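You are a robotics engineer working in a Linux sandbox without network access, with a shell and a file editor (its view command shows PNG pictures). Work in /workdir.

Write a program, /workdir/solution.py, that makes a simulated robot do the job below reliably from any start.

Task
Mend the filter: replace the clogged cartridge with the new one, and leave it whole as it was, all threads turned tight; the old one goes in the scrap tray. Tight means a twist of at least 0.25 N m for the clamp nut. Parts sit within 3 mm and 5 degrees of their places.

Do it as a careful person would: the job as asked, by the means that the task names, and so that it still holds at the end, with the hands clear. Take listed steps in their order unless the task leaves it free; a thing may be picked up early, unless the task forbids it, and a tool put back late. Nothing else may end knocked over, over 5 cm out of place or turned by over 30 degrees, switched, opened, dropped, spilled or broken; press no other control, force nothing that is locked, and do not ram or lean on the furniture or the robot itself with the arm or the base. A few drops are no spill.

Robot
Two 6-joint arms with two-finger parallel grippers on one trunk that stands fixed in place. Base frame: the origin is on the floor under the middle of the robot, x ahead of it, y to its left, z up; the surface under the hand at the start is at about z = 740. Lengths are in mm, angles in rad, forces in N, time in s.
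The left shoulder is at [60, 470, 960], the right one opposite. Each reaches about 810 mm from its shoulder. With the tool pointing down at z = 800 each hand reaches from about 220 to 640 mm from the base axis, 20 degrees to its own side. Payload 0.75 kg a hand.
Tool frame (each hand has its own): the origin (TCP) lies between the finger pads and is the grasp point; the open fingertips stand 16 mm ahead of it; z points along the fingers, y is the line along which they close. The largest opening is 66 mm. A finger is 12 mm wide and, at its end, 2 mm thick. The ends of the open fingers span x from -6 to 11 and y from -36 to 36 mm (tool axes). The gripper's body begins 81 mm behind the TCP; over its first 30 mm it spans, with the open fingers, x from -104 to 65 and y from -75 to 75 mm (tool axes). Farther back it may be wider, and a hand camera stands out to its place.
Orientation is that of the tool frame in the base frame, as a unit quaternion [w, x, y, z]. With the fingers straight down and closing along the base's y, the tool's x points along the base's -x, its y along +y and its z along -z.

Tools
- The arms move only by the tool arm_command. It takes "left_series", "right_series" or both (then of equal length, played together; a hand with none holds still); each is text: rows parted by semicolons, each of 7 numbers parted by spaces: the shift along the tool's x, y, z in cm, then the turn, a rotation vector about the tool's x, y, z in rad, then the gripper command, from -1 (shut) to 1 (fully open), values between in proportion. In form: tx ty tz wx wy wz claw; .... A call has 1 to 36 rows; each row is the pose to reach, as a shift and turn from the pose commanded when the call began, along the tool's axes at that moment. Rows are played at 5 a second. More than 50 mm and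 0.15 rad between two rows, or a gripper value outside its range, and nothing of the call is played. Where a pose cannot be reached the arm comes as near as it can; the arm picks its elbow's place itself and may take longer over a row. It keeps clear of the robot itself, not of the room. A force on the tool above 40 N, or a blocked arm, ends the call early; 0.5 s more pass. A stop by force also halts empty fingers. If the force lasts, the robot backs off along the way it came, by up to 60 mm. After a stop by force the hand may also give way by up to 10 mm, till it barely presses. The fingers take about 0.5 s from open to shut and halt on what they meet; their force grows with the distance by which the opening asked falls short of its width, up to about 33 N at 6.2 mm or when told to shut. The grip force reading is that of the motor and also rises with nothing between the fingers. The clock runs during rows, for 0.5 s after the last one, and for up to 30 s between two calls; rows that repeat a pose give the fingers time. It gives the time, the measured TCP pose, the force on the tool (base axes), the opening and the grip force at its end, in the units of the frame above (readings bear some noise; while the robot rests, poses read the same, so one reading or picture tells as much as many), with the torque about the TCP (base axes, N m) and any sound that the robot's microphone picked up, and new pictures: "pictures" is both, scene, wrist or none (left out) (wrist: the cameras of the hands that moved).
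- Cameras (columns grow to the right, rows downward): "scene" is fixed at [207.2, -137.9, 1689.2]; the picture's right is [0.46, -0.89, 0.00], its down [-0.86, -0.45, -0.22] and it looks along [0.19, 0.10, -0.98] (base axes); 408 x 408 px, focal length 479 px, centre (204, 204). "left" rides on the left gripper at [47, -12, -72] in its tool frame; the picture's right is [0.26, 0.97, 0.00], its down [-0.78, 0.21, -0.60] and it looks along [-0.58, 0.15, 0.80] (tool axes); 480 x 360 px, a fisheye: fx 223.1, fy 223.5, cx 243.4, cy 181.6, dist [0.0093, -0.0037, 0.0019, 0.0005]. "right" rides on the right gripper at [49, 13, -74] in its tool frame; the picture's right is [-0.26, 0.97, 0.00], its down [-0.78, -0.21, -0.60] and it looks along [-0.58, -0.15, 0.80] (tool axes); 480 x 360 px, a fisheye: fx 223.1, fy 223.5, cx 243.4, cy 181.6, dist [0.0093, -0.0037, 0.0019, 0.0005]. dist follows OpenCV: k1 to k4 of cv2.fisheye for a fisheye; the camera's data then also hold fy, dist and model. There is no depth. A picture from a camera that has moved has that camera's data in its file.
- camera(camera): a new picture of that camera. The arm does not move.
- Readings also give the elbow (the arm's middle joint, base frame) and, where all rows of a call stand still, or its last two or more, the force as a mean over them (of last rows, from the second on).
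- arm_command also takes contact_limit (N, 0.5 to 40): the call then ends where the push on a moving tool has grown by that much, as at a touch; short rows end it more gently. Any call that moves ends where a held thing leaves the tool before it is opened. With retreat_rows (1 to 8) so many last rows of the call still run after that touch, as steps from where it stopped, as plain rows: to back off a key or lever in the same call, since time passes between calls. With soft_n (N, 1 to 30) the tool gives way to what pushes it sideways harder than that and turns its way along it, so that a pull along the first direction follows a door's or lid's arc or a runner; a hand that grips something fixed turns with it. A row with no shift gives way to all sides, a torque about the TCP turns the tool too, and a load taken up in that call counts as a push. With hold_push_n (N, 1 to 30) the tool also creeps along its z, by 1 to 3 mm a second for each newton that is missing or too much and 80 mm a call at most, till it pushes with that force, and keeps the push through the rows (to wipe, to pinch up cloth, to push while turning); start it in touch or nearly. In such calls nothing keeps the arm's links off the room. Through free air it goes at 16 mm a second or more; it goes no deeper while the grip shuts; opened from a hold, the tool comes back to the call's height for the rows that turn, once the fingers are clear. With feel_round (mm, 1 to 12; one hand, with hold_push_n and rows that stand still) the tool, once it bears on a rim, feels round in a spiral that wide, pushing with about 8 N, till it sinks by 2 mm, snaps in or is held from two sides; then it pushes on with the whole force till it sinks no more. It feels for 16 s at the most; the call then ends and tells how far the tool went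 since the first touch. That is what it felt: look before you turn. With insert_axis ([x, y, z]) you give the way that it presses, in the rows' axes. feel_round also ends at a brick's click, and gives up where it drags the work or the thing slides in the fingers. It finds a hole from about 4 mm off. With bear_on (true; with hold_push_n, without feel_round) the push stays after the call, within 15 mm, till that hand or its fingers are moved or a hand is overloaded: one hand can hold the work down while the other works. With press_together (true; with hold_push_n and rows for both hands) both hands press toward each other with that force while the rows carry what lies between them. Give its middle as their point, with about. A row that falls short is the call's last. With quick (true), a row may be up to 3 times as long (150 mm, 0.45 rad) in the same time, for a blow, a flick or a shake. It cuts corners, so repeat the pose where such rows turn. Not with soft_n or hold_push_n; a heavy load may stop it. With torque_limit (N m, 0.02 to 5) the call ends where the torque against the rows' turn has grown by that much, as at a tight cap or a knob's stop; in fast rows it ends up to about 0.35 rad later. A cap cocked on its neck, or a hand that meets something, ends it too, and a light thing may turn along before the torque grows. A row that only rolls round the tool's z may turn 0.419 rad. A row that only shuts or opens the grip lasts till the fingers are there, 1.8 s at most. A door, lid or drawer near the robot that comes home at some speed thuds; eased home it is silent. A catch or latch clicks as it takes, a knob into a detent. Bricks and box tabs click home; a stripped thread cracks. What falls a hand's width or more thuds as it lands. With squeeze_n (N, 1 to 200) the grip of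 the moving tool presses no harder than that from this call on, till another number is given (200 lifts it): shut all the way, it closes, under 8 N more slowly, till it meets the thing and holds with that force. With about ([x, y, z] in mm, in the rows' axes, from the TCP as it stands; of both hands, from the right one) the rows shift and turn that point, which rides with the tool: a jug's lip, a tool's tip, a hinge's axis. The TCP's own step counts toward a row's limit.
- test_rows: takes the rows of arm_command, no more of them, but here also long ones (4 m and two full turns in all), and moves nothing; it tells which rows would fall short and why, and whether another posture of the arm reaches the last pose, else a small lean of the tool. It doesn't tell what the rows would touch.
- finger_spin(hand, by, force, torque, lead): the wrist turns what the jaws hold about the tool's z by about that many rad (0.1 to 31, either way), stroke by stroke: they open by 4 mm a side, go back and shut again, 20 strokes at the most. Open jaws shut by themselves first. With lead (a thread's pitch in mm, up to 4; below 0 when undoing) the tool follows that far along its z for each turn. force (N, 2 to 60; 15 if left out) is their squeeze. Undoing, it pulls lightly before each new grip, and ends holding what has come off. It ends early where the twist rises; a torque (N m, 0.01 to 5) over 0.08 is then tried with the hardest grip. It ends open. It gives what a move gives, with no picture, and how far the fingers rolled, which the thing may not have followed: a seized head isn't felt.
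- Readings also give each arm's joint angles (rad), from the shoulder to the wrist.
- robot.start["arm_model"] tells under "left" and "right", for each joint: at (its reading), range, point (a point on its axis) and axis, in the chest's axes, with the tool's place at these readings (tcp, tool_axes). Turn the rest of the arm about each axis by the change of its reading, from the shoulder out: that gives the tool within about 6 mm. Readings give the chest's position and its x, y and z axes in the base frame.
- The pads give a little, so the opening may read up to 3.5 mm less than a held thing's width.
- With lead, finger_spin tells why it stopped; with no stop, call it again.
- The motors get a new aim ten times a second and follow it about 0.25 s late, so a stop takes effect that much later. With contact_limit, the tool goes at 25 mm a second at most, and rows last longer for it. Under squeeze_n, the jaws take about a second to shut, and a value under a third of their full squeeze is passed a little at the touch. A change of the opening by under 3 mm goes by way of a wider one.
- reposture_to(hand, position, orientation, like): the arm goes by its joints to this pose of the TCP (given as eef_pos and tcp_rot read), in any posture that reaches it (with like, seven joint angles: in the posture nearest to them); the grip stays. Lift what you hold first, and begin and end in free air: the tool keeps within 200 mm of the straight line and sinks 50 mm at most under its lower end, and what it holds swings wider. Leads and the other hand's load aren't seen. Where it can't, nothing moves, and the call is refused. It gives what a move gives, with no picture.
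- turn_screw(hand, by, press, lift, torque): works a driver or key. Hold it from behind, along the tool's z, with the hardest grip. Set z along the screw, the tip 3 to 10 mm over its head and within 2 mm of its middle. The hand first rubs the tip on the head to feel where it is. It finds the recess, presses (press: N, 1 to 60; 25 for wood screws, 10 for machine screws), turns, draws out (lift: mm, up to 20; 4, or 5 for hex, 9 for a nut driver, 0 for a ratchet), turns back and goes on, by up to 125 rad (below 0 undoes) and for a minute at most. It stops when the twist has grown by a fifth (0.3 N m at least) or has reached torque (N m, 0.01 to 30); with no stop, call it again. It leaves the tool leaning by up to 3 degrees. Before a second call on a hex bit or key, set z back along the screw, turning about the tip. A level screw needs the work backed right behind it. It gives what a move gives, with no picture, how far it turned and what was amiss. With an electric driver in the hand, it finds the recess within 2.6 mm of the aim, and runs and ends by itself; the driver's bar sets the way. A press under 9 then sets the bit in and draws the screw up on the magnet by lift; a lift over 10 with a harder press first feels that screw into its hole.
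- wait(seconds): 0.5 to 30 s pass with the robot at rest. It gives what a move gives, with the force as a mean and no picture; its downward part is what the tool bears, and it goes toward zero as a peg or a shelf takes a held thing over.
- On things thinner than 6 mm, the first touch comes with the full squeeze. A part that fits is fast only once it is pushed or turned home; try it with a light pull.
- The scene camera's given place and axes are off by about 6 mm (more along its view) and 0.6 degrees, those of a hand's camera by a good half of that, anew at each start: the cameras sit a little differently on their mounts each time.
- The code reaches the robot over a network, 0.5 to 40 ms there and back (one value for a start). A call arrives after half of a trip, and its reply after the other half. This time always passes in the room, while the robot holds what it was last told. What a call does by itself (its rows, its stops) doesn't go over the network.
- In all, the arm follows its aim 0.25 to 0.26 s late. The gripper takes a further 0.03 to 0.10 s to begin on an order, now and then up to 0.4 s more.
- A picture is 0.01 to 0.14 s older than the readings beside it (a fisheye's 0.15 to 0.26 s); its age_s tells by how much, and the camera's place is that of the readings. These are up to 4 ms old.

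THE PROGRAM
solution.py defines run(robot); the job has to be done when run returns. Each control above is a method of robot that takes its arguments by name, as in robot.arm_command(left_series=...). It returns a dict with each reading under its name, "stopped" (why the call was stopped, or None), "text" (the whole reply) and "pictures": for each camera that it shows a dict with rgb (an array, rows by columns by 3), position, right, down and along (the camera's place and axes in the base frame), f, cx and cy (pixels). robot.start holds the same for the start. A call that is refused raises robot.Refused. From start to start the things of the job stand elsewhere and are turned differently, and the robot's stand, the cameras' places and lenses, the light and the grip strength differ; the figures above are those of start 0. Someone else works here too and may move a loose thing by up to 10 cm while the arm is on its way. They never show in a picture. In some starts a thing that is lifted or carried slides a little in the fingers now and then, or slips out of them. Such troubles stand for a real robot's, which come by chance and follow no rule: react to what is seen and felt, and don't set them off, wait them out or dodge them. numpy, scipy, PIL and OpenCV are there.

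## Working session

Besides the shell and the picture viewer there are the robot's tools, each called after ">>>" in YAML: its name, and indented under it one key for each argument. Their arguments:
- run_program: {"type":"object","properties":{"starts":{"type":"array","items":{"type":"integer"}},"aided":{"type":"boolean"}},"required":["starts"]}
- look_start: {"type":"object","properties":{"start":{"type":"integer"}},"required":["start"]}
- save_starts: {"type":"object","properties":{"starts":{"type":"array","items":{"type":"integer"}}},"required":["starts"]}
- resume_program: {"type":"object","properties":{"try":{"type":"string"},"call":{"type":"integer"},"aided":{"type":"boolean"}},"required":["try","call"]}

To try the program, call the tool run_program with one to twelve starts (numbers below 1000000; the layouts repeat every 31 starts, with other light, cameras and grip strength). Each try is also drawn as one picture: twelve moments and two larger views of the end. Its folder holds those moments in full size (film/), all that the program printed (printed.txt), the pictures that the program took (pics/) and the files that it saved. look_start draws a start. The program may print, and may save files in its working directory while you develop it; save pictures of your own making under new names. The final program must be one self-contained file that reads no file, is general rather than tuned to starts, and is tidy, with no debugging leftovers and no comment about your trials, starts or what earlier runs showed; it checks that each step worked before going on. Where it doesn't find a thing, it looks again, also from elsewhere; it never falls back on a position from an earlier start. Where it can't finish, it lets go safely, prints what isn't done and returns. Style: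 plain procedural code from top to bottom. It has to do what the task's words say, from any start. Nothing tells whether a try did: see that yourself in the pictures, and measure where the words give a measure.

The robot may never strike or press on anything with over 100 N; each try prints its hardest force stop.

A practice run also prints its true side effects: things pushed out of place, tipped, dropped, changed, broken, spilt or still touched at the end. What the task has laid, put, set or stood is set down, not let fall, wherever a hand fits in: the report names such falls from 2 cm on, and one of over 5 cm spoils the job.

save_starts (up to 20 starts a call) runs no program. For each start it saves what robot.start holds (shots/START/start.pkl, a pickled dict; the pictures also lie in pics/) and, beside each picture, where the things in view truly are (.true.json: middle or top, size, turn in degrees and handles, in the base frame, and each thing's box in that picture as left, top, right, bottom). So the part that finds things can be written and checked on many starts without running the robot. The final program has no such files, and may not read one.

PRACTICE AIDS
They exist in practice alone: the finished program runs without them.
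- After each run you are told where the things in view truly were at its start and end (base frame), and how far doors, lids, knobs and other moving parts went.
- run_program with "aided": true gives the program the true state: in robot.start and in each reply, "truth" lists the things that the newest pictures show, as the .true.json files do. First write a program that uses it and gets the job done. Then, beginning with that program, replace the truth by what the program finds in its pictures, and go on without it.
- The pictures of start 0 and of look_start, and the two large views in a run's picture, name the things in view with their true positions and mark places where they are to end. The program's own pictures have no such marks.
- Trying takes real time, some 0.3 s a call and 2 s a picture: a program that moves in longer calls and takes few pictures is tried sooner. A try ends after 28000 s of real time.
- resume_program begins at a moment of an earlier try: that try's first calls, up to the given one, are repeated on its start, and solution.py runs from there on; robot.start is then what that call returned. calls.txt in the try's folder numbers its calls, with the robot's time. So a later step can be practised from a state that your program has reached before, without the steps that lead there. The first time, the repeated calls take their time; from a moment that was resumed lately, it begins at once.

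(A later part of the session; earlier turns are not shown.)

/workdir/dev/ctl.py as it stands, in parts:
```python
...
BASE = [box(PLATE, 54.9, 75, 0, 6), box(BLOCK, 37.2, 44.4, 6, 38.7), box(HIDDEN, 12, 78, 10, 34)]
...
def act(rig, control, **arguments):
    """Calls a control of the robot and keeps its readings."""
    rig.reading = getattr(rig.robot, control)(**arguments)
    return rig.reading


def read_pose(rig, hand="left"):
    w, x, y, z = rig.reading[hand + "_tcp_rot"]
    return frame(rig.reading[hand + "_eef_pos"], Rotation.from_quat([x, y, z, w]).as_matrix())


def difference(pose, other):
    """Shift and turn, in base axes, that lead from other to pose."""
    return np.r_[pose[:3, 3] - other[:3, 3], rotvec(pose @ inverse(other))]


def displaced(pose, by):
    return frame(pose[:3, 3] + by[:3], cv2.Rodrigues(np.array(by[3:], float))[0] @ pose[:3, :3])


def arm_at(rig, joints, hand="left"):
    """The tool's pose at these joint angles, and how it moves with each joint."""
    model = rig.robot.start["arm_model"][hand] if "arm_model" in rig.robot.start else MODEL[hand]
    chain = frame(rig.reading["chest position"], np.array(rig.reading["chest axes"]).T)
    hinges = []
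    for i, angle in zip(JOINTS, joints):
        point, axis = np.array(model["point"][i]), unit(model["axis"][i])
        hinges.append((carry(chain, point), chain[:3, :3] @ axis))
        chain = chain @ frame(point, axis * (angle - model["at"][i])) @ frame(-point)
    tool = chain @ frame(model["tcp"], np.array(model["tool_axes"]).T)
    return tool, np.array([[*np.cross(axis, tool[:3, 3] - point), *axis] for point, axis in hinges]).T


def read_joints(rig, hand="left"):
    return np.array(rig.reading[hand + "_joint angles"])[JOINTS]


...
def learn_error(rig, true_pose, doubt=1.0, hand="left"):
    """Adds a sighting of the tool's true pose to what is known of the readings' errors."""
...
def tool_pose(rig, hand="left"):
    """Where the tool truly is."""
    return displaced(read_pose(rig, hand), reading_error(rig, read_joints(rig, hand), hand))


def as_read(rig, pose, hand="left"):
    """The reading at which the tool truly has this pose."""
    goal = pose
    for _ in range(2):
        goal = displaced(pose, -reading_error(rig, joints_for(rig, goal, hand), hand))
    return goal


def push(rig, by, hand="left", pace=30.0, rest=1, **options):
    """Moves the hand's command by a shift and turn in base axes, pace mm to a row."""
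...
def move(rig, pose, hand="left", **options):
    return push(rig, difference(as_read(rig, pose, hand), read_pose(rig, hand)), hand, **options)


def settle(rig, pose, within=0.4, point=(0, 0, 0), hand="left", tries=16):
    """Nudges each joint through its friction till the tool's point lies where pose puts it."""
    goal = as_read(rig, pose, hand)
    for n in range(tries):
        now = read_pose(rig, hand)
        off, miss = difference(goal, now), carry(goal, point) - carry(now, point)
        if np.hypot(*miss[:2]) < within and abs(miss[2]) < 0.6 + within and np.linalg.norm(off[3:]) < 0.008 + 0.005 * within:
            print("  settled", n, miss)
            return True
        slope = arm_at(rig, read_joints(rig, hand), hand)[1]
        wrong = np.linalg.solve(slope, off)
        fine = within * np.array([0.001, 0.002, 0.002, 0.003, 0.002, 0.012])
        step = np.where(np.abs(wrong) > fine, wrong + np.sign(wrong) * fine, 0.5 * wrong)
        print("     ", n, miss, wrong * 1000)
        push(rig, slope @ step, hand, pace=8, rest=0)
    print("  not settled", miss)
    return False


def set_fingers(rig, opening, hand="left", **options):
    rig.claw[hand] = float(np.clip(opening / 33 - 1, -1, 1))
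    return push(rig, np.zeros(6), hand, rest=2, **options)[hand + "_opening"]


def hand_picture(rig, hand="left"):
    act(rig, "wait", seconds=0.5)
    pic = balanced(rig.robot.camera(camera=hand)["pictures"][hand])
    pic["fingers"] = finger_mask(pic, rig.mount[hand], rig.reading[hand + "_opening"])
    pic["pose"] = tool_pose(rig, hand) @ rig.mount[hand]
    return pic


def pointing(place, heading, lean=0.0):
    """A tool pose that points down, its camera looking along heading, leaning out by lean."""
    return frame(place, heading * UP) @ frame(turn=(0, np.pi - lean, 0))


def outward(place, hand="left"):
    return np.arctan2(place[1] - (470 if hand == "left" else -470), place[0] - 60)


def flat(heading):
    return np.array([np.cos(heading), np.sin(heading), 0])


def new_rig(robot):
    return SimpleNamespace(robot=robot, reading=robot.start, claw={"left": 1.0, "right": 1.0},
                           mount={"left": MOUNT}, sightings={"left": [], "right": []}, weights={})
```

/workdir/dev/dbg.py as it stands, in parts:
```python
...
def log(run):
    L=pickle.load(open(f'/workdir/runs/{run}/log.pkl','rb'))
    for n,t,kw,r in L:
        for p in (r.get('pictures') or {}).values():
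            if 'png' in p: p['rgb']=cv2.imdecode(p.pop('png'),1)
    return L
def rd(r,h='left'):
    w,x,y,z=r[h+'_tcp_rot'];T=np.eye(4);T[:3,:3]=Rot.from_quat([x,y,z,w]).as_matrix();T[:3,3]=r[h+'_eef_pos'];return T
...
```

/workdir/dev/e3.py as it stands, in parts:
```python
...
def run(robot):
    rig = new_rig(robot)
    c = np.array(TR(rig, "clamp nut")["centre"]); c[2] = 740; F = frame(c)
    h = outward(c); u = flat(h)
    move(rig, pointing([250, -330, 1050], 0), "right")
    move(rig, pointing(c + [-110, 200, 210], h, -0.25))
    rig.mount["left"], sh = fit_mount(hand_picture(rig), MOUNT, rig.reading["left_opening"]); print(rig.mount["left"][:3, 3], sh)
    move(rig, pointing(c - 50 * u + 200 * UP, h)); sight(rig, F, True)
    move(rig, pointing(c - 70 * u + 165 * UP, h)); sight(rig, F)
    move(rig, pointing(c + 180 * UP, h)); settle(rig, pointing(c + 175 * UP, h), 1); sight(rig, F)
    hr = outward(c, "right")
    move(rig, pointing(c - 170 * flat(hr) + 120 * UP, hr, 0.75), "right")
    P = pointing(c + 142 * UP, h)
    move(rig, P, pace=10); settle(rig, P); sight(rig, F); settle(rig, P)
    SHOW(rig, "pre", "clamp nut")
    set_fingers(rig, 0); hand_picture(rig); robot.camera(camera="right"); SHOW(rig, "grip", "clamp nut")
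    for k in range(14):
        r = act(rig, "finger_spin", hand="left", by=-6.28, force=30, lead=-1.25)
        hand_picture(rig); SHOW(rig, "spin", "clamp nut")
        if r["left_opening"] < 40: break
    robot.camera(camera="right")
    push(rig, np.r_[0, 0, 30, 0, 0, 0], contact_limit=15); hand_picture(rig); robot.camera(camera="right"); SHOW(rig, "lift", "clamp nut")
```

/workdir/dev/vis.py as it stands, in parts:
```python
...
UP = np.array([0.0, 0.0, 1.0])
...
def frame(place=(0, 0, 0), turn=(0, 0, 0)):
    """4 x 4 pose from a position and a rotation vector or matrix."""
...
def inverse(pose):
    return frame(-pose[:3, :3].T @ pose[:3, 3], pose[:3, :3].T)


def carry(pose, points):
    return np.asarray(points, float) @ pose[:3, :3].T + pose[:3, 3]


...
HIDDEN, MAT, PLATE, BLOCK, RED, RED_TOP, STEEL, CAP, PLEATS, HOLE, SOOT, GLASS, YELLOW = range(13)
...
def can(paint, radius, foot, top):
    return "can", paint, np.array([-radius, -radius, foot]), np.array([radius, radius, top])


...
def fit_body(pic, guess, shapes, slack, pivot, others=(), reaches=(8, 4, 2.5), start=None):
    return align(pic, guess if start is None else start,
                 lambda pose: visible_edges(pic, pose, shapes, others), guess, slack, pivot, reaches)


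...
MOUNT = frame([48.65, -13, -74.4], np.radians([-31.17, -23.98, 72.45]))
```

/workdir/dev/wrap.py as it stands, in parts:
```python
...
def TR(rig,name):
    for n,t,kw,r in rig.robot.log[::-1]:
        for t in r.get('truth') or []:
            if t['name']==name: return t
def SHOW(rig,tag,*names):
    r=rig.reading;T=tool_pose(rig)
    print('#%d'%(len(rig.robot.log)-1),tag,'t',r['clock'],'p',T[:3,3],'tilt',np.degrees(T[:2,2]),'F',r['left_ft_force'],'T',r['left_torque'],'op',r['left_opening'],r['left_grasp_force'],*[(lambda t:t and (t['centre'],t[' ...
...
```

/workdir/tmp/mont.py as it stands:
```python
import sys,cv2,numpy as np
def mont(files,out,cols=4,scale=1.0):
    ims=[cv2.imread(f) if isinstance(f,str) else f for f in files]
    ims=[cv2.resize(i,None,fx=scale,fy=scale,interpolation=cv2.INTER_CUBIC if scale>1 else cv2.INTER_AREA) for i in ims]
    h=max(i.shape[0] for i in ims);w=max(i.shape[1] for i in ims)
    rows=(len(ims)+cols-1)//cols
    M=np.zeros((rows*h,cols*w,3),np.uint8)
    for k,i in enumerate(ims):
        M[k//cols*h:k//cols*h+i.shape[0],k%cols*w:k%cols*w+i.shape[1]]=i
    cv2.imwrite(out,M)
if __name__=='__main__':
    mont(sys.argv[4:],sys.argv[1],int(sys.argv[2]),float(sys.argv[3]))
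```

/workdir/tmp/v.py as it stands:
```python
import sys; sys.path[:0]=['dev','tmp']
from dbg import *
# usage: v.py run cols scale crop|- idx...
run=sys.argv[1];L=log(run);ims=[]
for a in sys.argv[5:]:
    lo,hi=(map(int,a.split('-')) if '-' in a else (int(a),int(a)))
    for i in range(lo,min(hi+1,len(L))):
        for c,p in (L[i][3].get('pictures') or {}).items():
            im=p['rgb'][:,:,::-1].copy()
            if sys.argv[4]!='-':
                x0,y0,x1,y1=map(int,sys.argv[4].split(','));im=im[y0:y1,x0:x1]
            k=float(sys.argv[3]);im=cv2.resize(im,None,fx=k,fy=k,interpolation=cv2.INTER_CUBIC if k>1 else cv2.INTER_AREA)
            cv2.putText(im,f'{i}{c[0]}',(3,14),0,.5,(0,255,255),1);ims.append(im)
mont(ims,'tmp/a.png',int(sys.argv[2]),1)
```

```bash
cd /workdir; cat $(ls -d runs/* | tail -1)/out.txt | cut -c1-220
```

```text
['stopped', 'text', 'clock', 'chest position', 'chest axes', 'pictures', 'arm_model']
wait 24.2 [-0.1  0.2 -0.1] [ 0  0  1  0 -1  1] [ 1.4 -0.5  0.2]
wait 25.2 [-0.2  0.3 -0.1] [-1 -1  2  0 -1  1] [ 0.9 -0.9  0.1]
wait 26.3 [-0.2  0.4 -0.2] [-1 -1  2  0 -1  1] [2.  0.4 0.3]
zero 27.0 [-0.2  0.5 -0.2] [-1  1  0  1  2  1] [ 1.4 -0.1  0.4]
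zero 27.7 [-0.2  0.5 -0.3] [-1  1  0  1  1  1] [-0.3  0.1  0. ]
zero 28.5 [-0.1  0.3 -0.2] [-1  1 -2  1  2  1] [0.3 0.  0.2]
zero 29.2 [-0.2  0.4 -0.2] [-1  1 -1  1  2  1] [ 0.4  1.1 -0.5]
zero 29.9 [-0.2  0.4 -0.3] [-1  1 -1  1  2  1] [ 0.7 -0.5 -0.6]
zero 30.7 [-0.2  0.6 -0.3] [-1  1 -1  1  2  0] [ 0.  -0.3 -0.3]
tiny 31.4 [-0.3  0.6 -0.3] [-1  1  0  1  1  0] [ 1.8 -0.5  0.2]
tiny 32.1 [-0.3  0.6 -0.4] [-1  1  0  1  1  0] [ 0.8 -0.6 -0.2]
tiny 32.9 [-0.3  0.8 -0.4] [-2  1  0  1  1  2] [ 0.3 -0.5  0.1]
tiny 33.6 [-0.3  0.8 -0.4] [-2  0  1  1  1  2] [ 1.  -0.3 -0.5]
tiny 34.4 [-0.3  0.8 -0.4] [-2  0  1  1  1  2] [ 1.7 -0.5  0.6]
tiny 35.1 [-0.4  1.  -0.5] [-2  0  2  1  0  1] [0.9 0.4 0. ]
small 35.8 [-1.4  0.8 -0.2] [-2  1 -1  1  8  2] [-5.9 -0.3 -0.9]
small 36.6 [-1.2  0.9  0.9] [-2  0 -3  1  9  2] [-7.2 -0.9 -1.2]
small 37.3 [-1.1  1.   1. ] [-2  0 -3  1 10  2] [-6.8 -0.9 -1.2]
small 38.0 [-1.   1.   1.1] [-2  1 -5  1 11  2] [-7.1 -1.3 -1.3]
small 38.8 [-0.7  1.2  2.4] [ -3   2 -11   1  16   2] [-8.1 -0.4 -0.4]
small 39.5 [-0.6  1.3  2.4] [ -3   2 -11   1  16   2] [-7.6 -1.  -1.2]
j2 3 40.2 [-0.3  1.3  2.5] [ -3   1 -10   2  13   1] [-2.4 -0.5  0.7]
j2 3 41.0 [0.5 1.4 1.5] [-3  2 -8  0  6  1] [4.7 0.2 1.1]
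j2 3 41.7 [-1.9  1.3  1.2] [-3  1 -5  0 15  1] [-5.   0.5 -0.8]
j2 3 42.4 [-1.2  1.4  1.1] [-3  2 -7  1 13  2] [3.7 0.6 0.9]
j2 3 43.2 [-2.3  1.5 -2.5] [-3  1  7  0  3  1] [4.3 0.  1.9]
j2 3 44.0 [-3.4  1.6 -5.4] [-3  3 13  1  1  2] [ 6.  -0.5  0.4]
j2 3 44.8 [-4.   1.6 -5.6] [-4  0 19  1 -2  2] [ 4.   0.2 -0.1]
j2 3 45.6 [-4.5  1.5 -6.5] [-3  2 18  1  2  2] [ 5.2 -0.1  1. ]
j2 -3 46.3 [-4.6  1.6 -6.7] [-3  2 19  1  1  2] [ 1.4 -0.3 -0.5]
j2 -3 47.0 [-5.4  1.9 -5.9] [-4  2 16  1  8  2] [-4.8 -0.5 -1.5]
j2 -3 47.8 [-4.   1.7 -1.9] [-3  0  5  0 14  3] [-6.4 -0.3 -0.8]
j2 -3 48.5 [-2.8  1.8  0. ] [-4  3 -6  1 20  3] [-9.2 -0.3 -1. ]
j2 -3 49.2 [-0.6  1.7 -0.1] [-4  5 -9  1 12  5] [ 3.8 -0.8 -0.4]
j2 -3 50.0 [-0.3  1.7 -0.5] [-2  4 -5 -2  6  6] [ 3.7 -0.1  1.2]
j2 -3 50.7 [-1.6  2.1 -0.5] [-3  3 -4 -1 13  5] [-6.8 -0.5 -0.9]
j2 -3 51.5 [-1.1  2.   0.5] [-4  3 -7  0 13  5] [-7.3 -0.6 -1. ]
j1 4 52.2 [0.3 2.1 1.7] [ -4   5 -15   0  14   5] [-1.9  0.3  1.3]
j1 4 52.9 [1.4 2.  1.5] [ -3   4 -12  -1   6   5] [-2.  -0.5  1.8]
j1 4 53.7 [ 0.3  2.1 -2.3] [ -4  11 -12   0  10   5] [-4.2 -1.3  1.2]
j1 4 54.4 [-0.6  2.1 -6.9] [ -4  22 -16  -1  17   5] [-8.9 -0.5 -1.2]
j1 4 55.1 [-0.6  2.1 -7.4] [ -4  22 -15  -1  15   5] [-5.9 -0.7 -0.2]
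j1 4 55.9 [ 0.8  2.3 -7.6] [ -4  23 -16  -2   9   5] [-0.6 -0.5  2.2]
j1 4 56.6 [ 0.   2.2 -9.2] [ -4  27 -19   0  16   4] [-3.8 -1.  -0.6]
j1 -4 57.3 [-0.3  2.2 -9.2] [ -3  27 -18  -2  16   5] [-3.9  0.3 -0.3]
j1 -4 58.0 [-0.3  2.2 -9.3] [ -3  27 -17  -2  16   5] [-2.9 -0.4  0.3]
j1 -4 58.8 [  0.    2.2 -10.9] [ -4  28 -15   0  11   4] [ 5.1 -0.2  0.6]
j1 -4 59.5 [ -0.7   2.3 -12.2] [ -4  28 -10  -1   9   4] [ 0.2  0.1 -1.6]
j1 -4 60.2 [ -1.5   2.2 -10.4] [ -4  27 -15  -1  19   5] [-4.2 -1.5 -2.6]
j1 -4 61.0 [  0.2   2.2 -10.3] [ -4  27 -15  -1  10   4] [ 5.4 -0.5 -0.9]
j1 -4 61.7 [ 0.2  2.4 -8.6] [ -5  24 -15   0  10   4] [ 9.8 -0.2 -1.1]
j1 -4 62.5 [ 0.6  2.4 -6.2] [ -4  18 -13  -1   8   4] [ 9.2 -0.8  0.4]
j1 -4 63.2 [-0.2  2.3 -5.3] [ -4  17 -12  -2  12   5] [ 7.1 -0.  -1.2]
j1 -4 63.9 [-1.   2.5 -4.6] [ -4  14 -10  -1  14   4] [ 0.2 -0.3 -3. ]
j4 3 64.7 [-0.3  2.5 -2.9] [ -4  12 -13  -1  14   4] [ 7.5  0.3 -1.3]
j4 3 65.4 [-1.4  2.7 -1.9] [ -4   9 -11  -2  17   4] [ 0.4  0.2 -2. ]
j4 3 66.1 [-1.9  2.7 -1.4] [ -5   8 -11  -1  20   4] [ 1.3  0.9 -1.6]
j4 3 66.9 [-1.8  2.7 -1.8] [-5  5 -4 -1 12  4] [ 9.7  0.6 -0.4]
j4 3 67.6 [-3.3  2.6 -1.6] [-5  4 -2  0 18  4] [ 2.2  0.6 -0.8]
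j4 -3 68.3 [-3.3  2.7 -1.5] [-5  4 -2  0 18  4] [ 3.2 -0.4 -1. ]
j4 -3 69.1 [-3.7  2.6 -0.7] [-4  2 -2 -2 20  5] [-2.4  0.2 -1.7]
j4 -3 69.8 [-2.8  2.6 -0.7] [-4  5 -7 -3 21  5] [-0.4  0.  -1.8]
j4 -3 70.5 [-2.7  2.7 -0.6] [-4  5 -8 -3 21  5] [-0.5  1.2 -1.4]
j4 -3 71.3 [-1.4  2.9 -0.4] [-4  4 -6 -4 12  5] [ 2.1  0.2 -1.2]
wait 74.8 [-1.3  3.   0.5] [-5  3 -7 -2 14  4] [ 2.6 -0.5 -2.3]
wait 78.3 [-1.1  2.8  1. ] [-4  2 -7 -3 13  5] [ 1.7  0.3 -1.5]
wait 81.8 [-0.9  2.8  1.5] [-5  0 -5 -2 11  4] [ 1.8  0.9 -0.6]
```

```bash
cd /workdir; cat > tmp/h2.py <<'E'
import sys; sys.path[:0]=['dev','tmp']
exec(open('dev/vis.py').read()+open('dev/ctl.py').read())
from dbg import *
def go(run,a,b):
    L=log(run);rig=new_rig(SimpleNamespace(start=L[0][3]));C=rd(L[0][3])
    for i,(n,t,kw,r) in enumerate(L[:b]):
        if 'left_eef_pos' not in r: continue
        rig.reading=r
        if 'left_series' in kw:
            v=np.array(kw['left_series'].split(';')[-1].split(),float);C=C@frame(v[:3]*10,v[3:6])
        if i<a: continue
        q=read_joints(rig);T,J=arm_at(rig,q);e=np.linalg.solve(J,difference(C,T))
        tau=-(J.T@np.r_[np.array(r['left_ft_force'])/1000,r['left_torque']])
        print(i,np.round(q[:5]*1000).astype(int),np.round(e[:5]*1000).astype(int),tau[:5])
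go('005_start3',15,56)
E
python3 tmp/h2.py
```

```text
15 [ 841  719  965   54 1449] [ 1 -1  0  0 -2] [0.2  0.07 0.24 0.08 0.21]
16 [ 841  717  965   54 1454] [ 1  0 -1  0 -6] [-0.2  -0.69 -1.58 -0.03 -1.12]
17 [ 841  717  962   54 1456] [ 1  1  3  0 -9] [-0.5  -0.95 -2.01 -0.15 -1.42]
18 [ 841  717  962   54 1456] [ 1  0  2  0 -8] [-0.46 -0.9  -1.88 -0.15 -1.31]
19 [ 840  719  960   54 1457] [  2  -1   5   0 -10] [-0.74 -0.97 -1.98 -0.22 -1.36]
20 [ 840  719  956   54 1461] [  2  -2   8   0 -13] [-0.22 -0.54 -1.96 -0.05 -1.59]
21 [ 840  719  956   54 1461] [  2  -1   9   0 -14] [-0.52 -0.97 -2.09 -0.14 -1.5 ]
22 [ 840  719  955   54 1459] [  2  -1  13   0 -12] [-0.25  0.22 -0.4  -0.08 -0.53]
23 [ 840  719  958   54 1452] [ 2 -1 13  0 -5] [ 0.11  0.77  1.39 -0.04  0.91]
24 [ 840  719  958   54 1463] [  2  -1  16   0 -16] [ 0.22 -0.65 -1.39  0.1  -1.  ]
25 [ 840  719  958   54 1459] [  2  -1  19   0 -12] [0.32 0.59 1.07 0.07 0.68]
26 [ 840  719  970   54 1452] [ 2 -1 10  0 -5] [-0.02  1.15  1.48 -0.05  0.76]
27 [ 840  719  979   54 1445] [ 2 -1  4  0  2] [-0.33  0.46  1.48 -0.15  1.13]
28 [ 840  719  981   54 1449] [ 2 -1  4  0 -2] [0.04 0.14 0.91 0.02 0.78]
29 [ 840  719  984   54 1447] [ 2 -1  4  0  0] [-0.09  0.79  1.51 -0.06  1.01]
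30 [ 840  719  984   54 1447] [ 2 -1  1  0  0] [-0.25 -0.16  0.23 -0.1   0.32]
31 [ 840  719  983   54 1454] [ 2 -1  0  0 -7] [-0.35 -1.01 -1.54 -0.04 -0.92]
32 [ 840  719  969   54 1463] [  2  -1  11   0 -16] [-0.24 -0.68 -1.67 -0.03 -1.22]
33 [ 840  721  958   54 1468] [  2  -3  19   0 -21] [-0.22 -0.9  -2.37  0.   -1.78]
34 [ 840  723  958   54 1457] [  2  -5  16   0 -10] [-0.47 -0.07  0.73 -0.19  0.72]
35 [ 840  723  960   54 1454] [ 2 -5 11  0 -7] [-0.1   0.75  1.14 -0.08  0.66]
36 [ 840  721  960   54 1459] [  2  -3   8   0 -12] [-0.29 -0.77 -1.81 -0.12 -1.32]
37 [ 840  721  956   54 1461] [  2  -3   9   0 -14] [-0.4  -0.81 -1.92 -0.09 -1.4 ]
38 [ 840  723  951   54 1459] [  2  -1  14   0 -12] [ 0.18  0.59 -0.09  0.02 -0.42]
39 [ 840  723  951   54 1454] [ 2  3 14  0 -7] [-0.36  0.84  0.03 -0.14 -0.45]
40 [ 840  730  951   54 1457] [  2   0  14   0 -10] [-0.68  0.37 -0.69 -0.26 -0.91]
41 [ 840  740  949   54 1464] [  2  -6  16   0 -17] [-0.27 -1.11 -2.43 -0.09 -1.76]
42 [ 840  742  948   54 1464] [  2  -4  16   0 -17] [-0.38 -0.53 -1.55 -0.12 -1.28]
43 [ 840  742  948   54 1457] [  2   0  16   0 -10] [-0.26  1.14  0.49 -0.14 -0.14]
44 [ 840  745  948   54 1459] [  2   2  16   0 -12] [-0.54 -0.53 -1.06 -0.2  -0.74]
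45 [ 840  745  948   54 1463] [  2  -3  16   0 -16] [ 0.21 -0.33 -0.96  0.04 -0.73]
46 [ 840  745  948   54 1463] [  2  -7  16   0 -16] [-0.19  0.04 -0.56 -0.07 -0.54]
47 [ 840  745  951   54 1456] [  2 -11  14   0  -9] [-0.13  0.57  1.33 -0.09  0.96]
48 [ 840  745  956   52 1454] [  2 -15   9   2  -7] [ 0.05 -0.83 -0.4  -0.02  0.07]
49 [ 840  745  951   52 1464] [  2 -20  15   2 -18] [-0.77 -1.59 -1.71 -0.28 -0.78]
50 [ 838  745  949   52 1457] [  4 -24  18   2 -11] [-0.26 -0.13  1.05 -0.15  1.13]
51 [ 838  742  949   52 1457] [  4 -25  18   2 -11] [-0.12 -0.02  2.03 -0.17  2.01]
52 [ 838  737  953   52 1454] [  4 -25  15   2  -8] [-0.43  0.64  2.22 -0.25  1.77]
53 [ 838  735  953   52 1457] [  4 -27  15   2 -12] [ 0.01 -0.23  1.36 -0.09  1.47]
54 [ 838  733  955   52 1461] [  4 -29  14   2 -16] [-0.17 -1.57 -0.79 -0.06  0.09]
55 [ 838  730  953   52 1459] [  4 -26  15   2 -11] [ 0.17 -0.4   1.3  -0.    1.44]
```

```bash
cd /workdir; python3 - <<'E'
s=open('dev/ctl.py').read()
a=s.index('def settle');b=s.index('def set_fingers')
s=s[:a]+'''def settle(rig, pose, within=0.6, height=1.5, point=(0, 0, 0), hand="left", tries=12):
    """Nudges the arm through its friction till the tool's point lies where pose puts it."""
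    goal = as_read(rig, pose, hand)
    for n in range(tries):
        now = read_pose(rig, hand)
        turn, miss = difference(goal, now)[3:], carry(goal, point) - carry(now, point)
        if np.hypot(*miss[:2]) < within and abs(miss[2]) < height and np.linalg.norm(turn) < 0.01 + 0.005 * within:
            print("  settled", n, miss, np.degrees(turn))
            return True
        turn *= 0.6
        push(rig, np.r_[0.8 * miss - np.cross(turn, now[:3, :3] @ point), turn], hand, pace=8, rest=0)
    print("  not settled", miss, np.degrees(turn))
    return False


'''+s[b:]
s=s.replace(''' if "arm_model" in rig.robot.start else MODEL[hand]''','')
s+='''

def roll(rig, angle, advance=0.0, step=0.3, **options):
    count = int(np.clip(np.ceil(abs(angle) / step), 1, 35))
    rows = [f"0 0 {advance * part / 10:.5f} 0 0 {angle * part:.5f} {rig.claw['left']:.4f}"
            for part in np.arange(1, count + 1) / count]
    return act(rig, "arm_command", left_series=";".join(rows), **options)
'''
open('dev/ctl.py','w').write(s)
s=open('dev/e3.py').read()
a=s.index('    SHOW(rig, "pre"')
s=s[:a]+'''    set_fingers(rig, 52)
    for k in range(9):
        roll(rig, rig.reading["left_joint angles"][6] + 2.2, step=0.4)
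        T = tool_pose(rig); hh = np.arctan2(-T[1, 0], -T[0, 0])
        z = TR(rig, "clamp nut")["centre"][2] + 12
        settle(rig, pointing([c[0], c[1], z], hh), 0.8)
        set_fingers(rig, 0); SHOW(rig, "grip")
        roll(rig, -4.4); SHOW(rig, "spun")
        set_fingers(rig, 52)
        hand_picture(rig); SHOW(rig, "open", "clamp nut")
    robot.camera(camera="right")
'''
s=s.replace("c - 170 * flat(hr) + 120 * UP, hr, 0.75","c - 150 * flat(hr) + 120 * UP, hr, 0.5").replace('''    hr = outward(c, "right")
    move(rig, pointing(c - 150 * flat(hr) + 120 * UP, hr, 0.5), "right")
''','').replace('    robot.camera(camera="right")\n','')
open('dev/e3.py','w').write(s)
E
cat dev/vis.py dev/ctl.py dev/e3.py dev/wrap.py > solution.py
```

```text
(no output)
```

>>> run_program:
  starts: [3]
  aided: true

```text
start 3: the program ran to its end; ended at 159 s after 137 calls; force stops 0; side effects: none; picture: runs/006_start3/film.png
truly, at the start (base frame, mm): new cartridge middle [461.0, 250.0, 770.0], turned -98.0 degrees; filter dome middle [415.0, 60.0, 818.0], turned -90.0 degrees; clamp nut middle [415.0, 60.0, 870.0], turned -90.0 degrees; clogged cartridge middle [415.0, 60.0, 818.0], turned -90.0 degrees; scrap top [415.0, -120.0, 744.0], turned -90.0 degrees; scrap tray middle [415.0, -120.0, 757.0], turned -90.0 degrees; yellow hose plug middle [410.0, 409.0, 748.0], turned 90.0 degrees; red hose plug middle [370.0, 409.0, 748.0], turned 90.0 degrees; white hose plug middle [330.0, 409.0, 748.0], turned 90.0 degrees; blue hose plug middle [290.0, 409.0, 748.0], turned 90.0 degrees; green hose plug middle [250.0, 409.0, 748.0], turned 90.0 degrees; filter leaflet middle [683.0, 150.0, 873.0], turned -79.0 degrees; orange work t-shirt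 middle [359.0, -459.0, 782.0], its own corners (two of the hem, then the upper outer ends) [[404.0, -364.0, 742.0], [257.0, -430.0, 742.0], [264.0, -481.0, 753.0], [408.0, -425.0, 741.0]], the middle of its top edge [264.0, -498.0, 742.0], 13% lying open
truly, at the end (base frame, mm): new cartridge middle [461.0, 250.0, 770.0], turned -98.0 degrees; filter dome middle [415.0, 60.0, 818.0], turned -90.0 degrees; clamp nut middle [415.0, 60.0, 877.0], turned 5.0 degrees; clogged cartridge middle [415.0, 60.0, 818.0], turned -90.0 degrees; scrap top [415.0, -120.0, 744.0], turned -90.0 degrees; scrap tray middle [415.0, -120.0, 757.0], turned -90.0 degrees; filter leaflet middle [683.0, 150.0, 873.0], turned -79.0 degrees; orange work t-shirt middle [359.0, -459.0, 782.0], its own corners (two of the hem, then the upper outer ends) [[404.0, -364.0, 742.0], [257.0, -430.0, 742.0], [264.0, -481.0, 753.0], [408.0, -425.0, 741.0]], the middle of its top edge [264.0, -498.0, 742.0], 13% lying open; yellow hose plug middle [410.0, 409.0, 748.0], turned 90.0 degrees; red hose plug middle [370.0, 409.0, 748.0], turned 90.0 degrees; white hose plug middle [330.0, 409.0, 748.0], turned 90.0 degrees; blue hose plug middle [290.0, 409.0, 748.0], turned 90.0 degrees; green hose plug middle [250.0, 409.0, 748.0], turned 90.0 degrees
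#137 open t 159.0 p [413.76  59.64 888.3 ] tilt [ 0.03 -0.03] F [-0.3, 0.1, 1.3] T [-0.02, -0.03, -0.05] op 52.4 0.2 ([415.0, 60.0, 877.0], 5.0, 0)
```

```bash
cd /workdir; cat $(ls -d runs/* | tail -1)/out.txt | cut -c1-220
```

```text
[ 42.21 -13.57 -69.75] 0.9242424242424242
sight 0.9289940828402367 [ 3.03  2.25 -0.07  2.82 -1.52 -1.53]
sight 0.9269406392694064 [-0.49 -0.08 -0.43 -0.22 -0.09  0.17]
  settled 4 [-0.83 -0.43 -0.54] [ 0.08  0.2  -0.11]
sight 0.9705882352941176 [-1.1  -0.43 -0.23 -0.11 -0.15  0.19]
  settled 0 [-0.09 -0.28 -1.01] [ 0.22  0.05 -0.03]
sight 0.9726027397260274 [ 0.23 -0.07  0.04  0.08  0.02  0.05]
  settled 0 [-0.25 -0.42 -0.73] [ 0.18  0.03 -0.06]
  not settled [0.88 0.36 0.69] [ 0.   -0.12  0.07]
#35 grip t 33.5 p [414.53  60.96 881.53] tilt [-0.32  0.23] F [-5.4, 5.4, -2.4] T [0.02, -0.04, 0.05] op 36.7 33.1
#36 spun t 37.1 p [413.92  60.35 882.42] tilt [-0.21  0.24] F [-1.2, 1.2, -1.4] T [0.04, 0.04, -0.09] op 36.8 32.6
#39 open t 39.4 p [414.91  59.73 883.3 ] tilt [0.03 0.13] F [2.0, -1.2, -0.8] T [0.02, 0.07, -0.06] op 51.6 0.0 ([415.0, 60.0, 871.0], 160.0, 0)
  settled 7 [0.17 0.36 0.89] [0.11 0.04 0.02]
#48 grip t 49.2 p [414.46  60.84 882.24] tilt [0.03 0.24] F [4.0, -5.0, 3.3] T [0.28, 0.13, -0.05] op 36.8 33.0
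#49 spun t 52.7 p [414.33  60.74 882.9 ] tilt [ 0.17 -0.05] F [0.4, -1.3, -0.5] T [0.03, -0.12, -0.08] op 36.8 32.6
#52 open t 55.1 p [414.61  60.54 882.9 ] tilt [ 0.09 -0.13] F [2.7, -3.9, 0.0] T [0.0, 0.06, -0.04] op 52.0 0.0 ([415.0, 60.0, 872.0], 51.0, 0)
  not settled [ 1.87 -2.14  5.19] [-0.46 -0.42 -0.  ]
#66 grip t 68.4 p [414.55  60.74 881.17] tilt [-0.09  0.46] F [0.3, 1.3, -3.1] T [-0.41, -0.1, 0.0] op 35.9 32.4
#67 spun t 71.9 p [413.83  60.64 881.63] tilt [-0.03  0.21] F [7.6, -7.0, 0.9] T [0.15, 0.33, -0.13] op 36.0 32.2
#70 open t 74.3 p [414.34  60.33 885.12] tilt [ 0.19 -0.06] F [5.1, -5.4, -1.7] T [0.01, 0.08, -0.05] op 51.6 0.1 ([415.0, 60.0, 873.0], -58.0, 0)
  settled 7 [-0.04  0.16  0.29] [ 0.11 -0.07 -0.1 ]
#79 grip t 83.9 p [415.63  60.95 884.71] tilt [-0.19  0.12] F [-6.6, 7.0, 0.5] T [-0.39, -0.15, -0.05] op 36.6 32.9
#80 spun t 87.4 p [414.4   59.36 885.17] tilt [-0.37  0.1 ] F [1.3, -2.6, 6.7] T [0.07, 0.23, -0.09] op 36.6 33.7
#83 open t 89.8 p [416.21  59.42 884.91] tilt [ 0.19 -0.05] F [1.2, -1.6, 0.6] T [0.03, 0.05, -0.05] op 51.8 0.0 ([415.0, 60.0, 873.0], -168.0, 0)
  settled 2 [-0.04 -0.74 -0.01] [-0.22 -0.2   0.24]
#87 grip t 95.5 p [414.94  60.76 885.02] tilt [-0.32  0.23] F [-2.5, 5.0, 2.2] T [0.08, -0.02, 0.04] op 36.8 32.8
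#88 spun t 99.1 p [414.32  60.07 885.58] tilt [-0.39  0.11] F [-0.9, 2.6, 4.3] T [0.01, 0.04, -0.05] op 36.5 33.0
#91 open t 101.4 p [414.61  59.96 885.47] tilt [-0.21  0.07] F [-1.9, 1.3, 1.4] T [-0.01, 0.06, -0.08] op 51.6 0.1 ([415.0, 60.0, 874.0], 85.0, 0)
  settled 2 [ 0.15 -0.65  0.29] [-0.23 -0.2   0.11]
#95 grip t 107.3 p [415.66  60.86 885.54] tilt [-0.09  0.24] F [2.7, -3.0, 3.0] T [0.06, 0.11, -0.03] op 36.1 33.0
#96 spun t 110.9 p [414.13  59.66 886.17] tilt [-0.39  0.11] F [-2.2, 3.3, 1.0] T [0.08, 0.1, -0.06] op 36.1 33.1
#99 open t 113.2 p [415.18  58.54 886.04] tilt [-0.1  -0.26] F [-1.0, 1.1, 0.5] T [0.0, 0.07, -0.06] op 52.2 0.1 ([415.0, 60.0, 875.0], -25.0, 0)
  not settled [-1.05  0.95 -4.41] [ 0.19  0.17 -0.01]
#113 grip t 126.4 p [416.97  61.34 890.05] tilt [0.39 0.03] F [2.9, -2.2, 2.6] T [0.25, 0.08, -0.03] op 36.8 33.0
#114 spun t 130.1 p [413.75  58.34 890.96] tilt [ 0.22 -0.46] F [2.0, -0.7, 1.4] T [0.16, 0.4, -0.1] op 36.6 33.1
#117 open t 132.4 p [414.54  57.83 890.95] tilt [ 0.46 -0.57] F [0.8, -0.7, 0.2] T [0.02, 0.05, -0.1] op 51.5 0.1 ([415.0, 60.0, 876.0], -137.0, 0)
  settled 3 [ 0.04  0.55 -0.01] [0.54 0.43 0.33]
#122 grip t 139.1 p [415.26  61.35 887.7 ] tilt [ 0.15 -0.21] F [-4.1, 4.1, 0.3] T [-0.02, -0.15, -0.05] op 36.8 32.7
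#123 spun t 142.6 p [414.13  60.15 888.55] tilt [ 0.05 -0.27] F [-2.7, 2.9, 2.6] T [0.0, -0.02, -0.08] op 36.8 33.3
#126 open t 145.0 p [413.34  61.08 886.18] tilt [-0.37  0.1 ] F [-1.9, 2.6, 0.0] T [0.04, 0.03, -0.05] op 51.5 0.1 ([415.0, 60.0, 877.0], 114.0, 0)
  settled 5 [-0.56 -0.16 -0.71] [0.1  0.05 0.07]
#133 grip t 153.0 p [415.86  60.95 889.32] tilt [0.04 0.02] F [3.9, -2.7, 8.1] T [0.26, 0.11, -0.05] op 36.3 33.1
#134 spun t 156.7 p [414.26  58.95 889.7 ] tilt [ 0.09 -0.12] F [-0.4, 0.5, 6.8] T [0.02, 0.0, -0.1] op 36.3 32.8
#137 open t 159.0 p [413.76  59.64 888.3 ] tilt [ 0.03 -0.03] F [-0.3, 0.1, 1.3] T [-0.02, -0.03, -0.05] op 52.4 0.2 ([415.0, 60.0, 877.0], 5.0, 0)
```

```bash
cd /workdir; cat > dev/e5.py <<'E'

def sight(rig, F, extra=(), others=(), reaches=(12,6,3)):
    pic = hand_picture(rig)
    guess = inverse(pic["pose"]) @ F
    pose, sh = fit_body(pic, guess, BASE + list(extra), [5,5,5,.02,.02,.02], [0,0,140], others=[(guess,list(others))], reaches=reaches)
    T = F @ inverse(pose) @ inverse(rig.mount["left"])
    print("sight %.2f" % sh, difference(T, tool_pose(rig))*[1,1,1,57,57,57])
    learn_error(rig, T, 2)

def run(robot):
    rig = new_rig(robot); rig.claw["left"] = -1
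    c = np.array([415., 60, 740]); F = frame(c); h = outward(c); u = flat(h)
    rig.mount["left"] = frame([42.21, -13.57, -69.75], MOUNT[:3, :3])
    learn_error(rig, displaced(read_pose(rig), np.r_[2.0, 2.2, -0.3, np.radians([2.7, -1.6, -1.4])]), 6)
    push(rig, np.r_[0, 0, 25, 0, 0, 0], contact_limit=15); hand_picture(rig); SHOW(rig, "lift", "clamp nut")
    if tool_pose(rig)[2, 3] < 897: return
    def go(p, z, **k):
        P = pointing([p[0], p[1], 740 + z], outward(p)); move(rig, P, **k); return P
    def pic(t, n): hand_picture(rig); SHOW(rig, t, n)
    go(c, 185); pic("up", "clamp nut")
    settle(rig, go(c + 35 * u, 165), 1.5); pic("beyond", "clamp nut")
    A = np.array([300., 190, 740]); B = np.array([290., 70, 740])
    go(A, 185); settle(rig, go(A, 50), 2, 4); pic("low", "clamp nut")
    go(A, 15, contact_limit=4, pace=4); pic("down", "clamp nut")
    set_fingers(rig, 66); pic("open", "clamp nut"); go(A, 70); pic("up", "clamp nut"); go(A, 190); pic("up", "clamp nut")
    D = [can(GLASS, 29.5, 40, 116)]
    go(c - 50 * u, 170); sight(rig, F, others=D)
    settle(rig, go(c, 150), 1); sight(rig, F, others=D)
    settle(rig, go(c, 112, pace=8), 1); sight(rig, F, others=D)
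    set_fingers(rig, 0); pic("grip", "filter dome")
    for z in (135, 160, 190, 215): go(c, z, pace=6); pic("lift", "filter dome")
    robot.camera(camera="scene")
    go(B, 215); settle(rig, go(B, 95), 2, 4); pic("low", "filter dome")
    go(B, 60, contact_limit=4, pace=4); pic("down", "filter dome")
    set_fingers(rig, 66); pic("open", "filter dome"); go(B, 115, pace=8); pic("up", "filter dome"); go(B, 190); pic("up", "filter dome")
    D = [can(SOOT, 19, 48, 108), can(HIDDEN, 26, 40, 48)]
    go(c - 50 * u, 170); sight(rig, F, others=D)
    settle(rig, go(c, 150), 1); sight(rig, F, others=D)
    settle(rig, go(c, 104, pace=8), 1); sight(rig, F, others=D)
    set_fingers(rig, 0); pic("grip", "clogged cartridge")
    for z in (135, 200): go(c, z, pace=6); pic("lift", "clogged cartridge")
    C = np.array([370., 260, 740])
    go(C, 200); settle(rig, go(C, 80), 2, 4); pic("low", "clogged cartridge")
    go(C, 45, contact_limit=4, pace=4); pic("down", "clogged cartridge")
    set_fingers(rig, 66); go(C, 100, pace=8); pic("up", "clogged cartridge"); go(C, 190); pic("up", "clogged cartridge")
    robot.camera(camera="scene")
    D = [can(HIDDEN, 26, 40, 48), can(HIDDEN, 5, 40, 130)]
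    for d, z in [(90, 110), (60, 130), (40, 160), (0, 160), (-25, 160), (0, 195), (0, 120)]:
        go(c - d * u, z); sight(rig, F, others=D)
    go(c, 190)
E
cat dev/vis.py dev/ctl.py dev/e5.py dev/wrap.py > solution.py
```

```text
(no output)
```

>>> resume_program:
  try: "006_start3"
  call: 134
  aided: true

```text
start 3: the program ran to its end; ended at 295 s after 152 calls; force stops 0; side effects: none; picture: runs/007_start3/film.png
truly, at the start (base frame, mm): new cartridge middle [461.0, 250.0, 770.0], turned -98.0 degrees; filter dome middle [415.0, 60.0, 818.0], turned -90.0 degrees; clamp nut middle [415.0, 60.0, 870.0], turned -90.0 degrees; clogged cartridge middle [415.0, 60.0, 818.0], turned -90.0 degrees; scrap top [415.0, -120.0, 744.0], turned -90.0 degrees; scrap tray middle [415.0, -120.0, 757.0], turned -90.0 degrees; yellow hose plug middle [410.0, 409.0, 748.0], turned 90.0 degrees; red hose plug middle [370.0, 409.0, 748.0], turned 90.0 degrees; white hose plug middle [330.0, 409.0, 748.0], turned 90.0 degrees; blue hose plug middle [290.0, 409.0, 748.0], turned 90.0 degrees; green hose plug middle [250.0, 409.0, 748.0], turned 90.0 degrees; filter leaflet middle [683.0, 150.0, 873.0], turned -79.0 degrees; orange work t-shirt middle [359.0, -459.0, 782.0], its own corners (two of the hem, then the upper outer ends) [[404.0, -364.0, 742.0], [257.0, -430.0, 742.0], [264.0, -481.0, 753.0], [408.0, -425.0, 741.0]], the middle of its top edge [264.0, -498.0, 742.0], 13% lying open
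truly, at the end (base frame, mm): new cartridge middle [461.0, 250.0, 770.0], turned -98.0 degrees; filter dome middle [292.0, 68.0, 778.0], turned -100.0 degrees; clamp nut middle [301.0, 187.0, 754.0], turned -123.0 degrees; clogged cartridge middle [375.0, 259.0, 770.0], turned -77.0 degrees; scrap top [415.0, -120.0, 744.0], turned -90.0 degrees; scrap tray middle [415.0, -120.0, 757.0], turned -90.0 degrees; filter leaflet middle [683.0, 150.0, 873.0], turned -79.0 degrees; orange work t-shirt middle [359.0, -459.0, 782.0], its own corners (two of the hem, then the upper outer ends) [[404.0, -364.0, 742.0], [257.0, -430.0, 742.0], [264.0, -481.0, 753.0], [408.0, -425.0, 741.0]], the middle of its top edge [264.0, -498.0, 742.0], 13% lying open; yellow hose plug middle [410.0, 409.0, 748.0], turned 90.0 degrees; red hose plug middle [370.0, 409.0, 748.0], turned 90.0 degrees
sight 1.00 [-0.64  0.23  0.31 -0.06 -0.27  0.02]
```

```bash
cd /workdir; cat $(ls -d runs/* | tail -1)/out.txt | sed 's/ T \[[^]]*\]//' | cut -c1-200
```

```text
#3 lift t 159.4 p [410.71  64.27 897.14] tilt [-1.32  0.98] F [0.4, -0.4, -2.1] op 36.2 32.5 ([411.0, 65.0, 884.0], 5.0, 2)
#6 up t 165.1 p [417.28  59.05 929.13] tilt [0.05 0.15] F [-1.2, 0.8, -1.4] op 36.2 32.6 ([419.0, 57.0, 916.0], -121.0, 1)
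  settled 4 [-0.02 -0.76 -1.08] [-0.03 -0.02  0.04]
#13 beyond t 170.4 p [437.93  34.1  906.39] tilt [-0.02  0.03] F [0.8, 0.0, -1.7] op 36.2 33.0 ([439.0, 31.0, 893.0], -122.0, 1)
  settled 1 [ 0.18  1.93 -2.99] [0.42 0.51 0.18]
#18 low t 176.2 p [299.82 188.02 792.87] tilt [ 0.5  -0.43] F [-0.4, 0.0, 1.2] op 36.2 32.8 ([302.0, 186.0, 780.0], -123.0, 1)
   #19 arm_command stopped in row 9 (left hand): the force on the tool changed by as much as was asked; the commanded pose now lies on the row's line, as far along as the tool got ["stopped in row 9 (
#21 down t 179.6 p [299.41 188.44 766.68] tilt [-0.03 -0.33] F [-0.8, 0.7, 0.3] op 36.2 32.5 ([301.0, 187.0, 754.0], -123.0, 0)
#24 open t 182.0 p [300.16 189.02 766.82] tilt [ 0.23 -0.07] F [0.8, 0.4, -0.4] op 65.9 0.2 ([301.0, 187.0, 754.0], -123.0, 0)
#27 up t 184.2 p [296.25 192.76 804.  ] tilt [-0.8   0.77] F [1.0, -0.5, -3.1] op 65.9 0.0 ([301.0, 187.0, 754.0], -123.0, 0)
#30 up t 187.0 p [299.7  190.29 926.91] tilt [-0.12  0.03] F [0.1, -0.3, -3.2] op 65.9 0.1 ([301.0, 187.0, 754.0], -123.0, 0)
sight 0.85 [-0.56  0.35  0.07  0.22 -0.43 -0.01]
  settled 1 [ 0.24  0.09 -0.64] [ 0.1  -0.12 -0.11]
sight 1.00 [ 2.29 -1.51 -0.43  0.58  0.75 -0.09]
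  not settled [ 1.28 -0.11 -1.25] [-0.18 -0.2   0.18]
sight 1.00 [ 0.39 -0.23  0.03  0.34  0.57  0.  ]
#55 grip t 207.0 p [418.06  59.13 853.13] tilt [ 0.21 -0.29] F [4.0, -5.3, 0.8] op 56.4 33.2 ([415.0, 60.0, 818.0], -90.0, 0)
#58 lift t 209.6 p [417.    59.77 864.24] tilt [-0.09  0.13] F [5.5, -6.4, -6.4] op 56.4 33.0 ([414.0, 61.0, 829.0], -90.0, 0)
#61 lift t 212.6 p [413.42  63.83 900.55] tilt [-0.69  0.85] F [1.8, -1.9, -4.2] op 56.4 32.5 ([411.0, 65.0, 865.0], -89.0, 1)
#64 lift t 215.4 p [415.77  60.65 929.66] tilt [-0.26  0.43] F [0.0, 0.7, -2.5] op 56.4 32.8 ([413.0, 62.0, 895.0], -89.0, 0)
#67 lift t 218.2 p [414.28  59.83 954.07] tilt [-0.07 -0.03] F [1.4, -1.4, -2.0] op 56.4 32.5 ([412.0, 61.0, 919.0], -89.0, 0)
  settled 2 [-0.42 -1.16  2.11] [-0.05 -0.07  0.  ]
#74 low t 224.6 p [290.72  70.86 832.6 ] tilt [-0.19  0.11] F [-3.2, 5.8, -0.4] op 56.4 32.8 ([290.0, 72.0, 797.0], -101.0, 1)
   #75 arm_command stopped in row 9 (left hand): the force on the tool changed by as much as was asked; the commanded pose now lies on the row's line, as far along as the tool got ["stopped in row 9 (
#77 down t 228.0 p [292.57  67.31 813.48] tilt [ 0.16 -0.71] F [1.4, -2.2, -0.5] op 56.4 32.7 ([292.0, 68.0, 778.0], -100.0, 1)
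#80 open t 230.3 p [292.1   68.23 813.51] tilt [-0.07 -0.44] F [-1.2, 1.0, 0.1] op 66.0 0.0 ([292.0, 68.0, 778.0], -100.0, 0)
#83 up t 233.4 p [289.79  74.41 844.95] tilt [-0.32  0.91] F [0.8, -0.7, -2.0] op 66.0 0.1 ([292.0, 68.0, 778.0], -100.0, 0)
#86 up t 235.8 p [290.4   70.85 929.4 ] tilt [-0.04  0.5 ] F [0.8, -0.1, -2.4] op 66.0 0.0 ([292.0, 68.0, 778.0], -100.0, 0)
sight 0.86 [-0.45 -0.4  -0.22 -0.07 -0.44  0.01]
  settled 7 [-0.26  0.02 -1.47] [-0.22 -0.18 -0.13]
sight 1.00 [ 0.13 -0.15  0.33 -0.03  0.06 -0.16]
  settled 2 [ 0.15 -0.39  1.25] [ 0.22  0.3  -0.03]
sight 1.00 [-1.19  0.16 -0.33  0.04 -0.46  0.  ]
#107 grip t 252.9 p [413.29  60.9  842.83] tilt [ 0.17 -0.24] F [-0.2, 1.8, 2.4] op 36.1 33.0 ([414.0, 60.0, 818.0], -91.0, 0)
#110 lift t 255.9 p [414.23  61.49 861.41] tilt [-0.87  1.17] F [0.2, -1.5, -2.8] op 36.1 32.8 ([414.0, 61.0, 837.0], -91.0, 0)
#113 lift t 260.5 p [413.38  62.31 938.01] tilt [-0.51  0.55] F [0.1, 0.0, -2.9] op 36.1 33.0 ([413.0, 61.0, 913.0], -91.0, 1)
  settled 2 [-0.7  -1.17 -0.55] [ 0.05 -0.06 -0.29]
#119 low t 267.1 p [370.17 260.88 819.15] tilt [-0.17 -0.01] F [-0.7, 1.3, 0.1] op 36.1 33.2 ([375.0, 260.0, 795.0], -76.0, 1)
   #120 arm_command stopped in row 9 (left hand): the force on the tool changed by as much as was asked; the commanded pose now lies on the row's line, as far along as the tool got ["stopped in row 9 
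#122 down t 270.6 p [370.83 259.89 794.48] tilt [ 0.06 -0.23] F [0.1, -0.2, -0.2] op 36.1 33.3 ([375.0, 259.0, 770.0], -77.0, 0)
#126 up t 274.9 p [367.77 262.55 834.05] tilt [-0.87  0.67] F [1.1, 1.0, -2.5] op 66.1 0.1 ([375.0, 259.0, 770.0], -77.0, 0)
#129 up t 277.5 p [367.   263.01 929.71] tilt [-0.3  0.1] F [-0.9, -0.3, -3.3] op 66.1 0.0 ([375.0, 259.0, 770.0], -77.0, 0)
sight 0.92 [ 0.07 -0.14 -0.32  0.11 -0.43  0.02]
sight 0.98 [ 0.27 -0.05  0.15 -0.03 -0.07  0.07]
sight 0.85 [-0.98 -0.03 -0.12 -0.05 -0.33  0.01]
sight 1.00 [-0.83  0.16 -0.22 -0.13 -0.27  0.05]
sight 1.00 [-1.79  0.52 -0.04 -0.11 -0.37  0.06]
sight 1.00 [-0.28  0.03 -0.36 -0.01 -0.08  0.03]
sight 1.00 [-0.64  0.23  0.31 -0.06 -0.27  0.02]
```

```bash
cd /workdir; python3 tmp/v.py 007_start3 4 1.45 110,0,380,240 13 27 33 37 55 64 67 74 83 86 89 136 139 142 145 152
```

```text
(no output)
```

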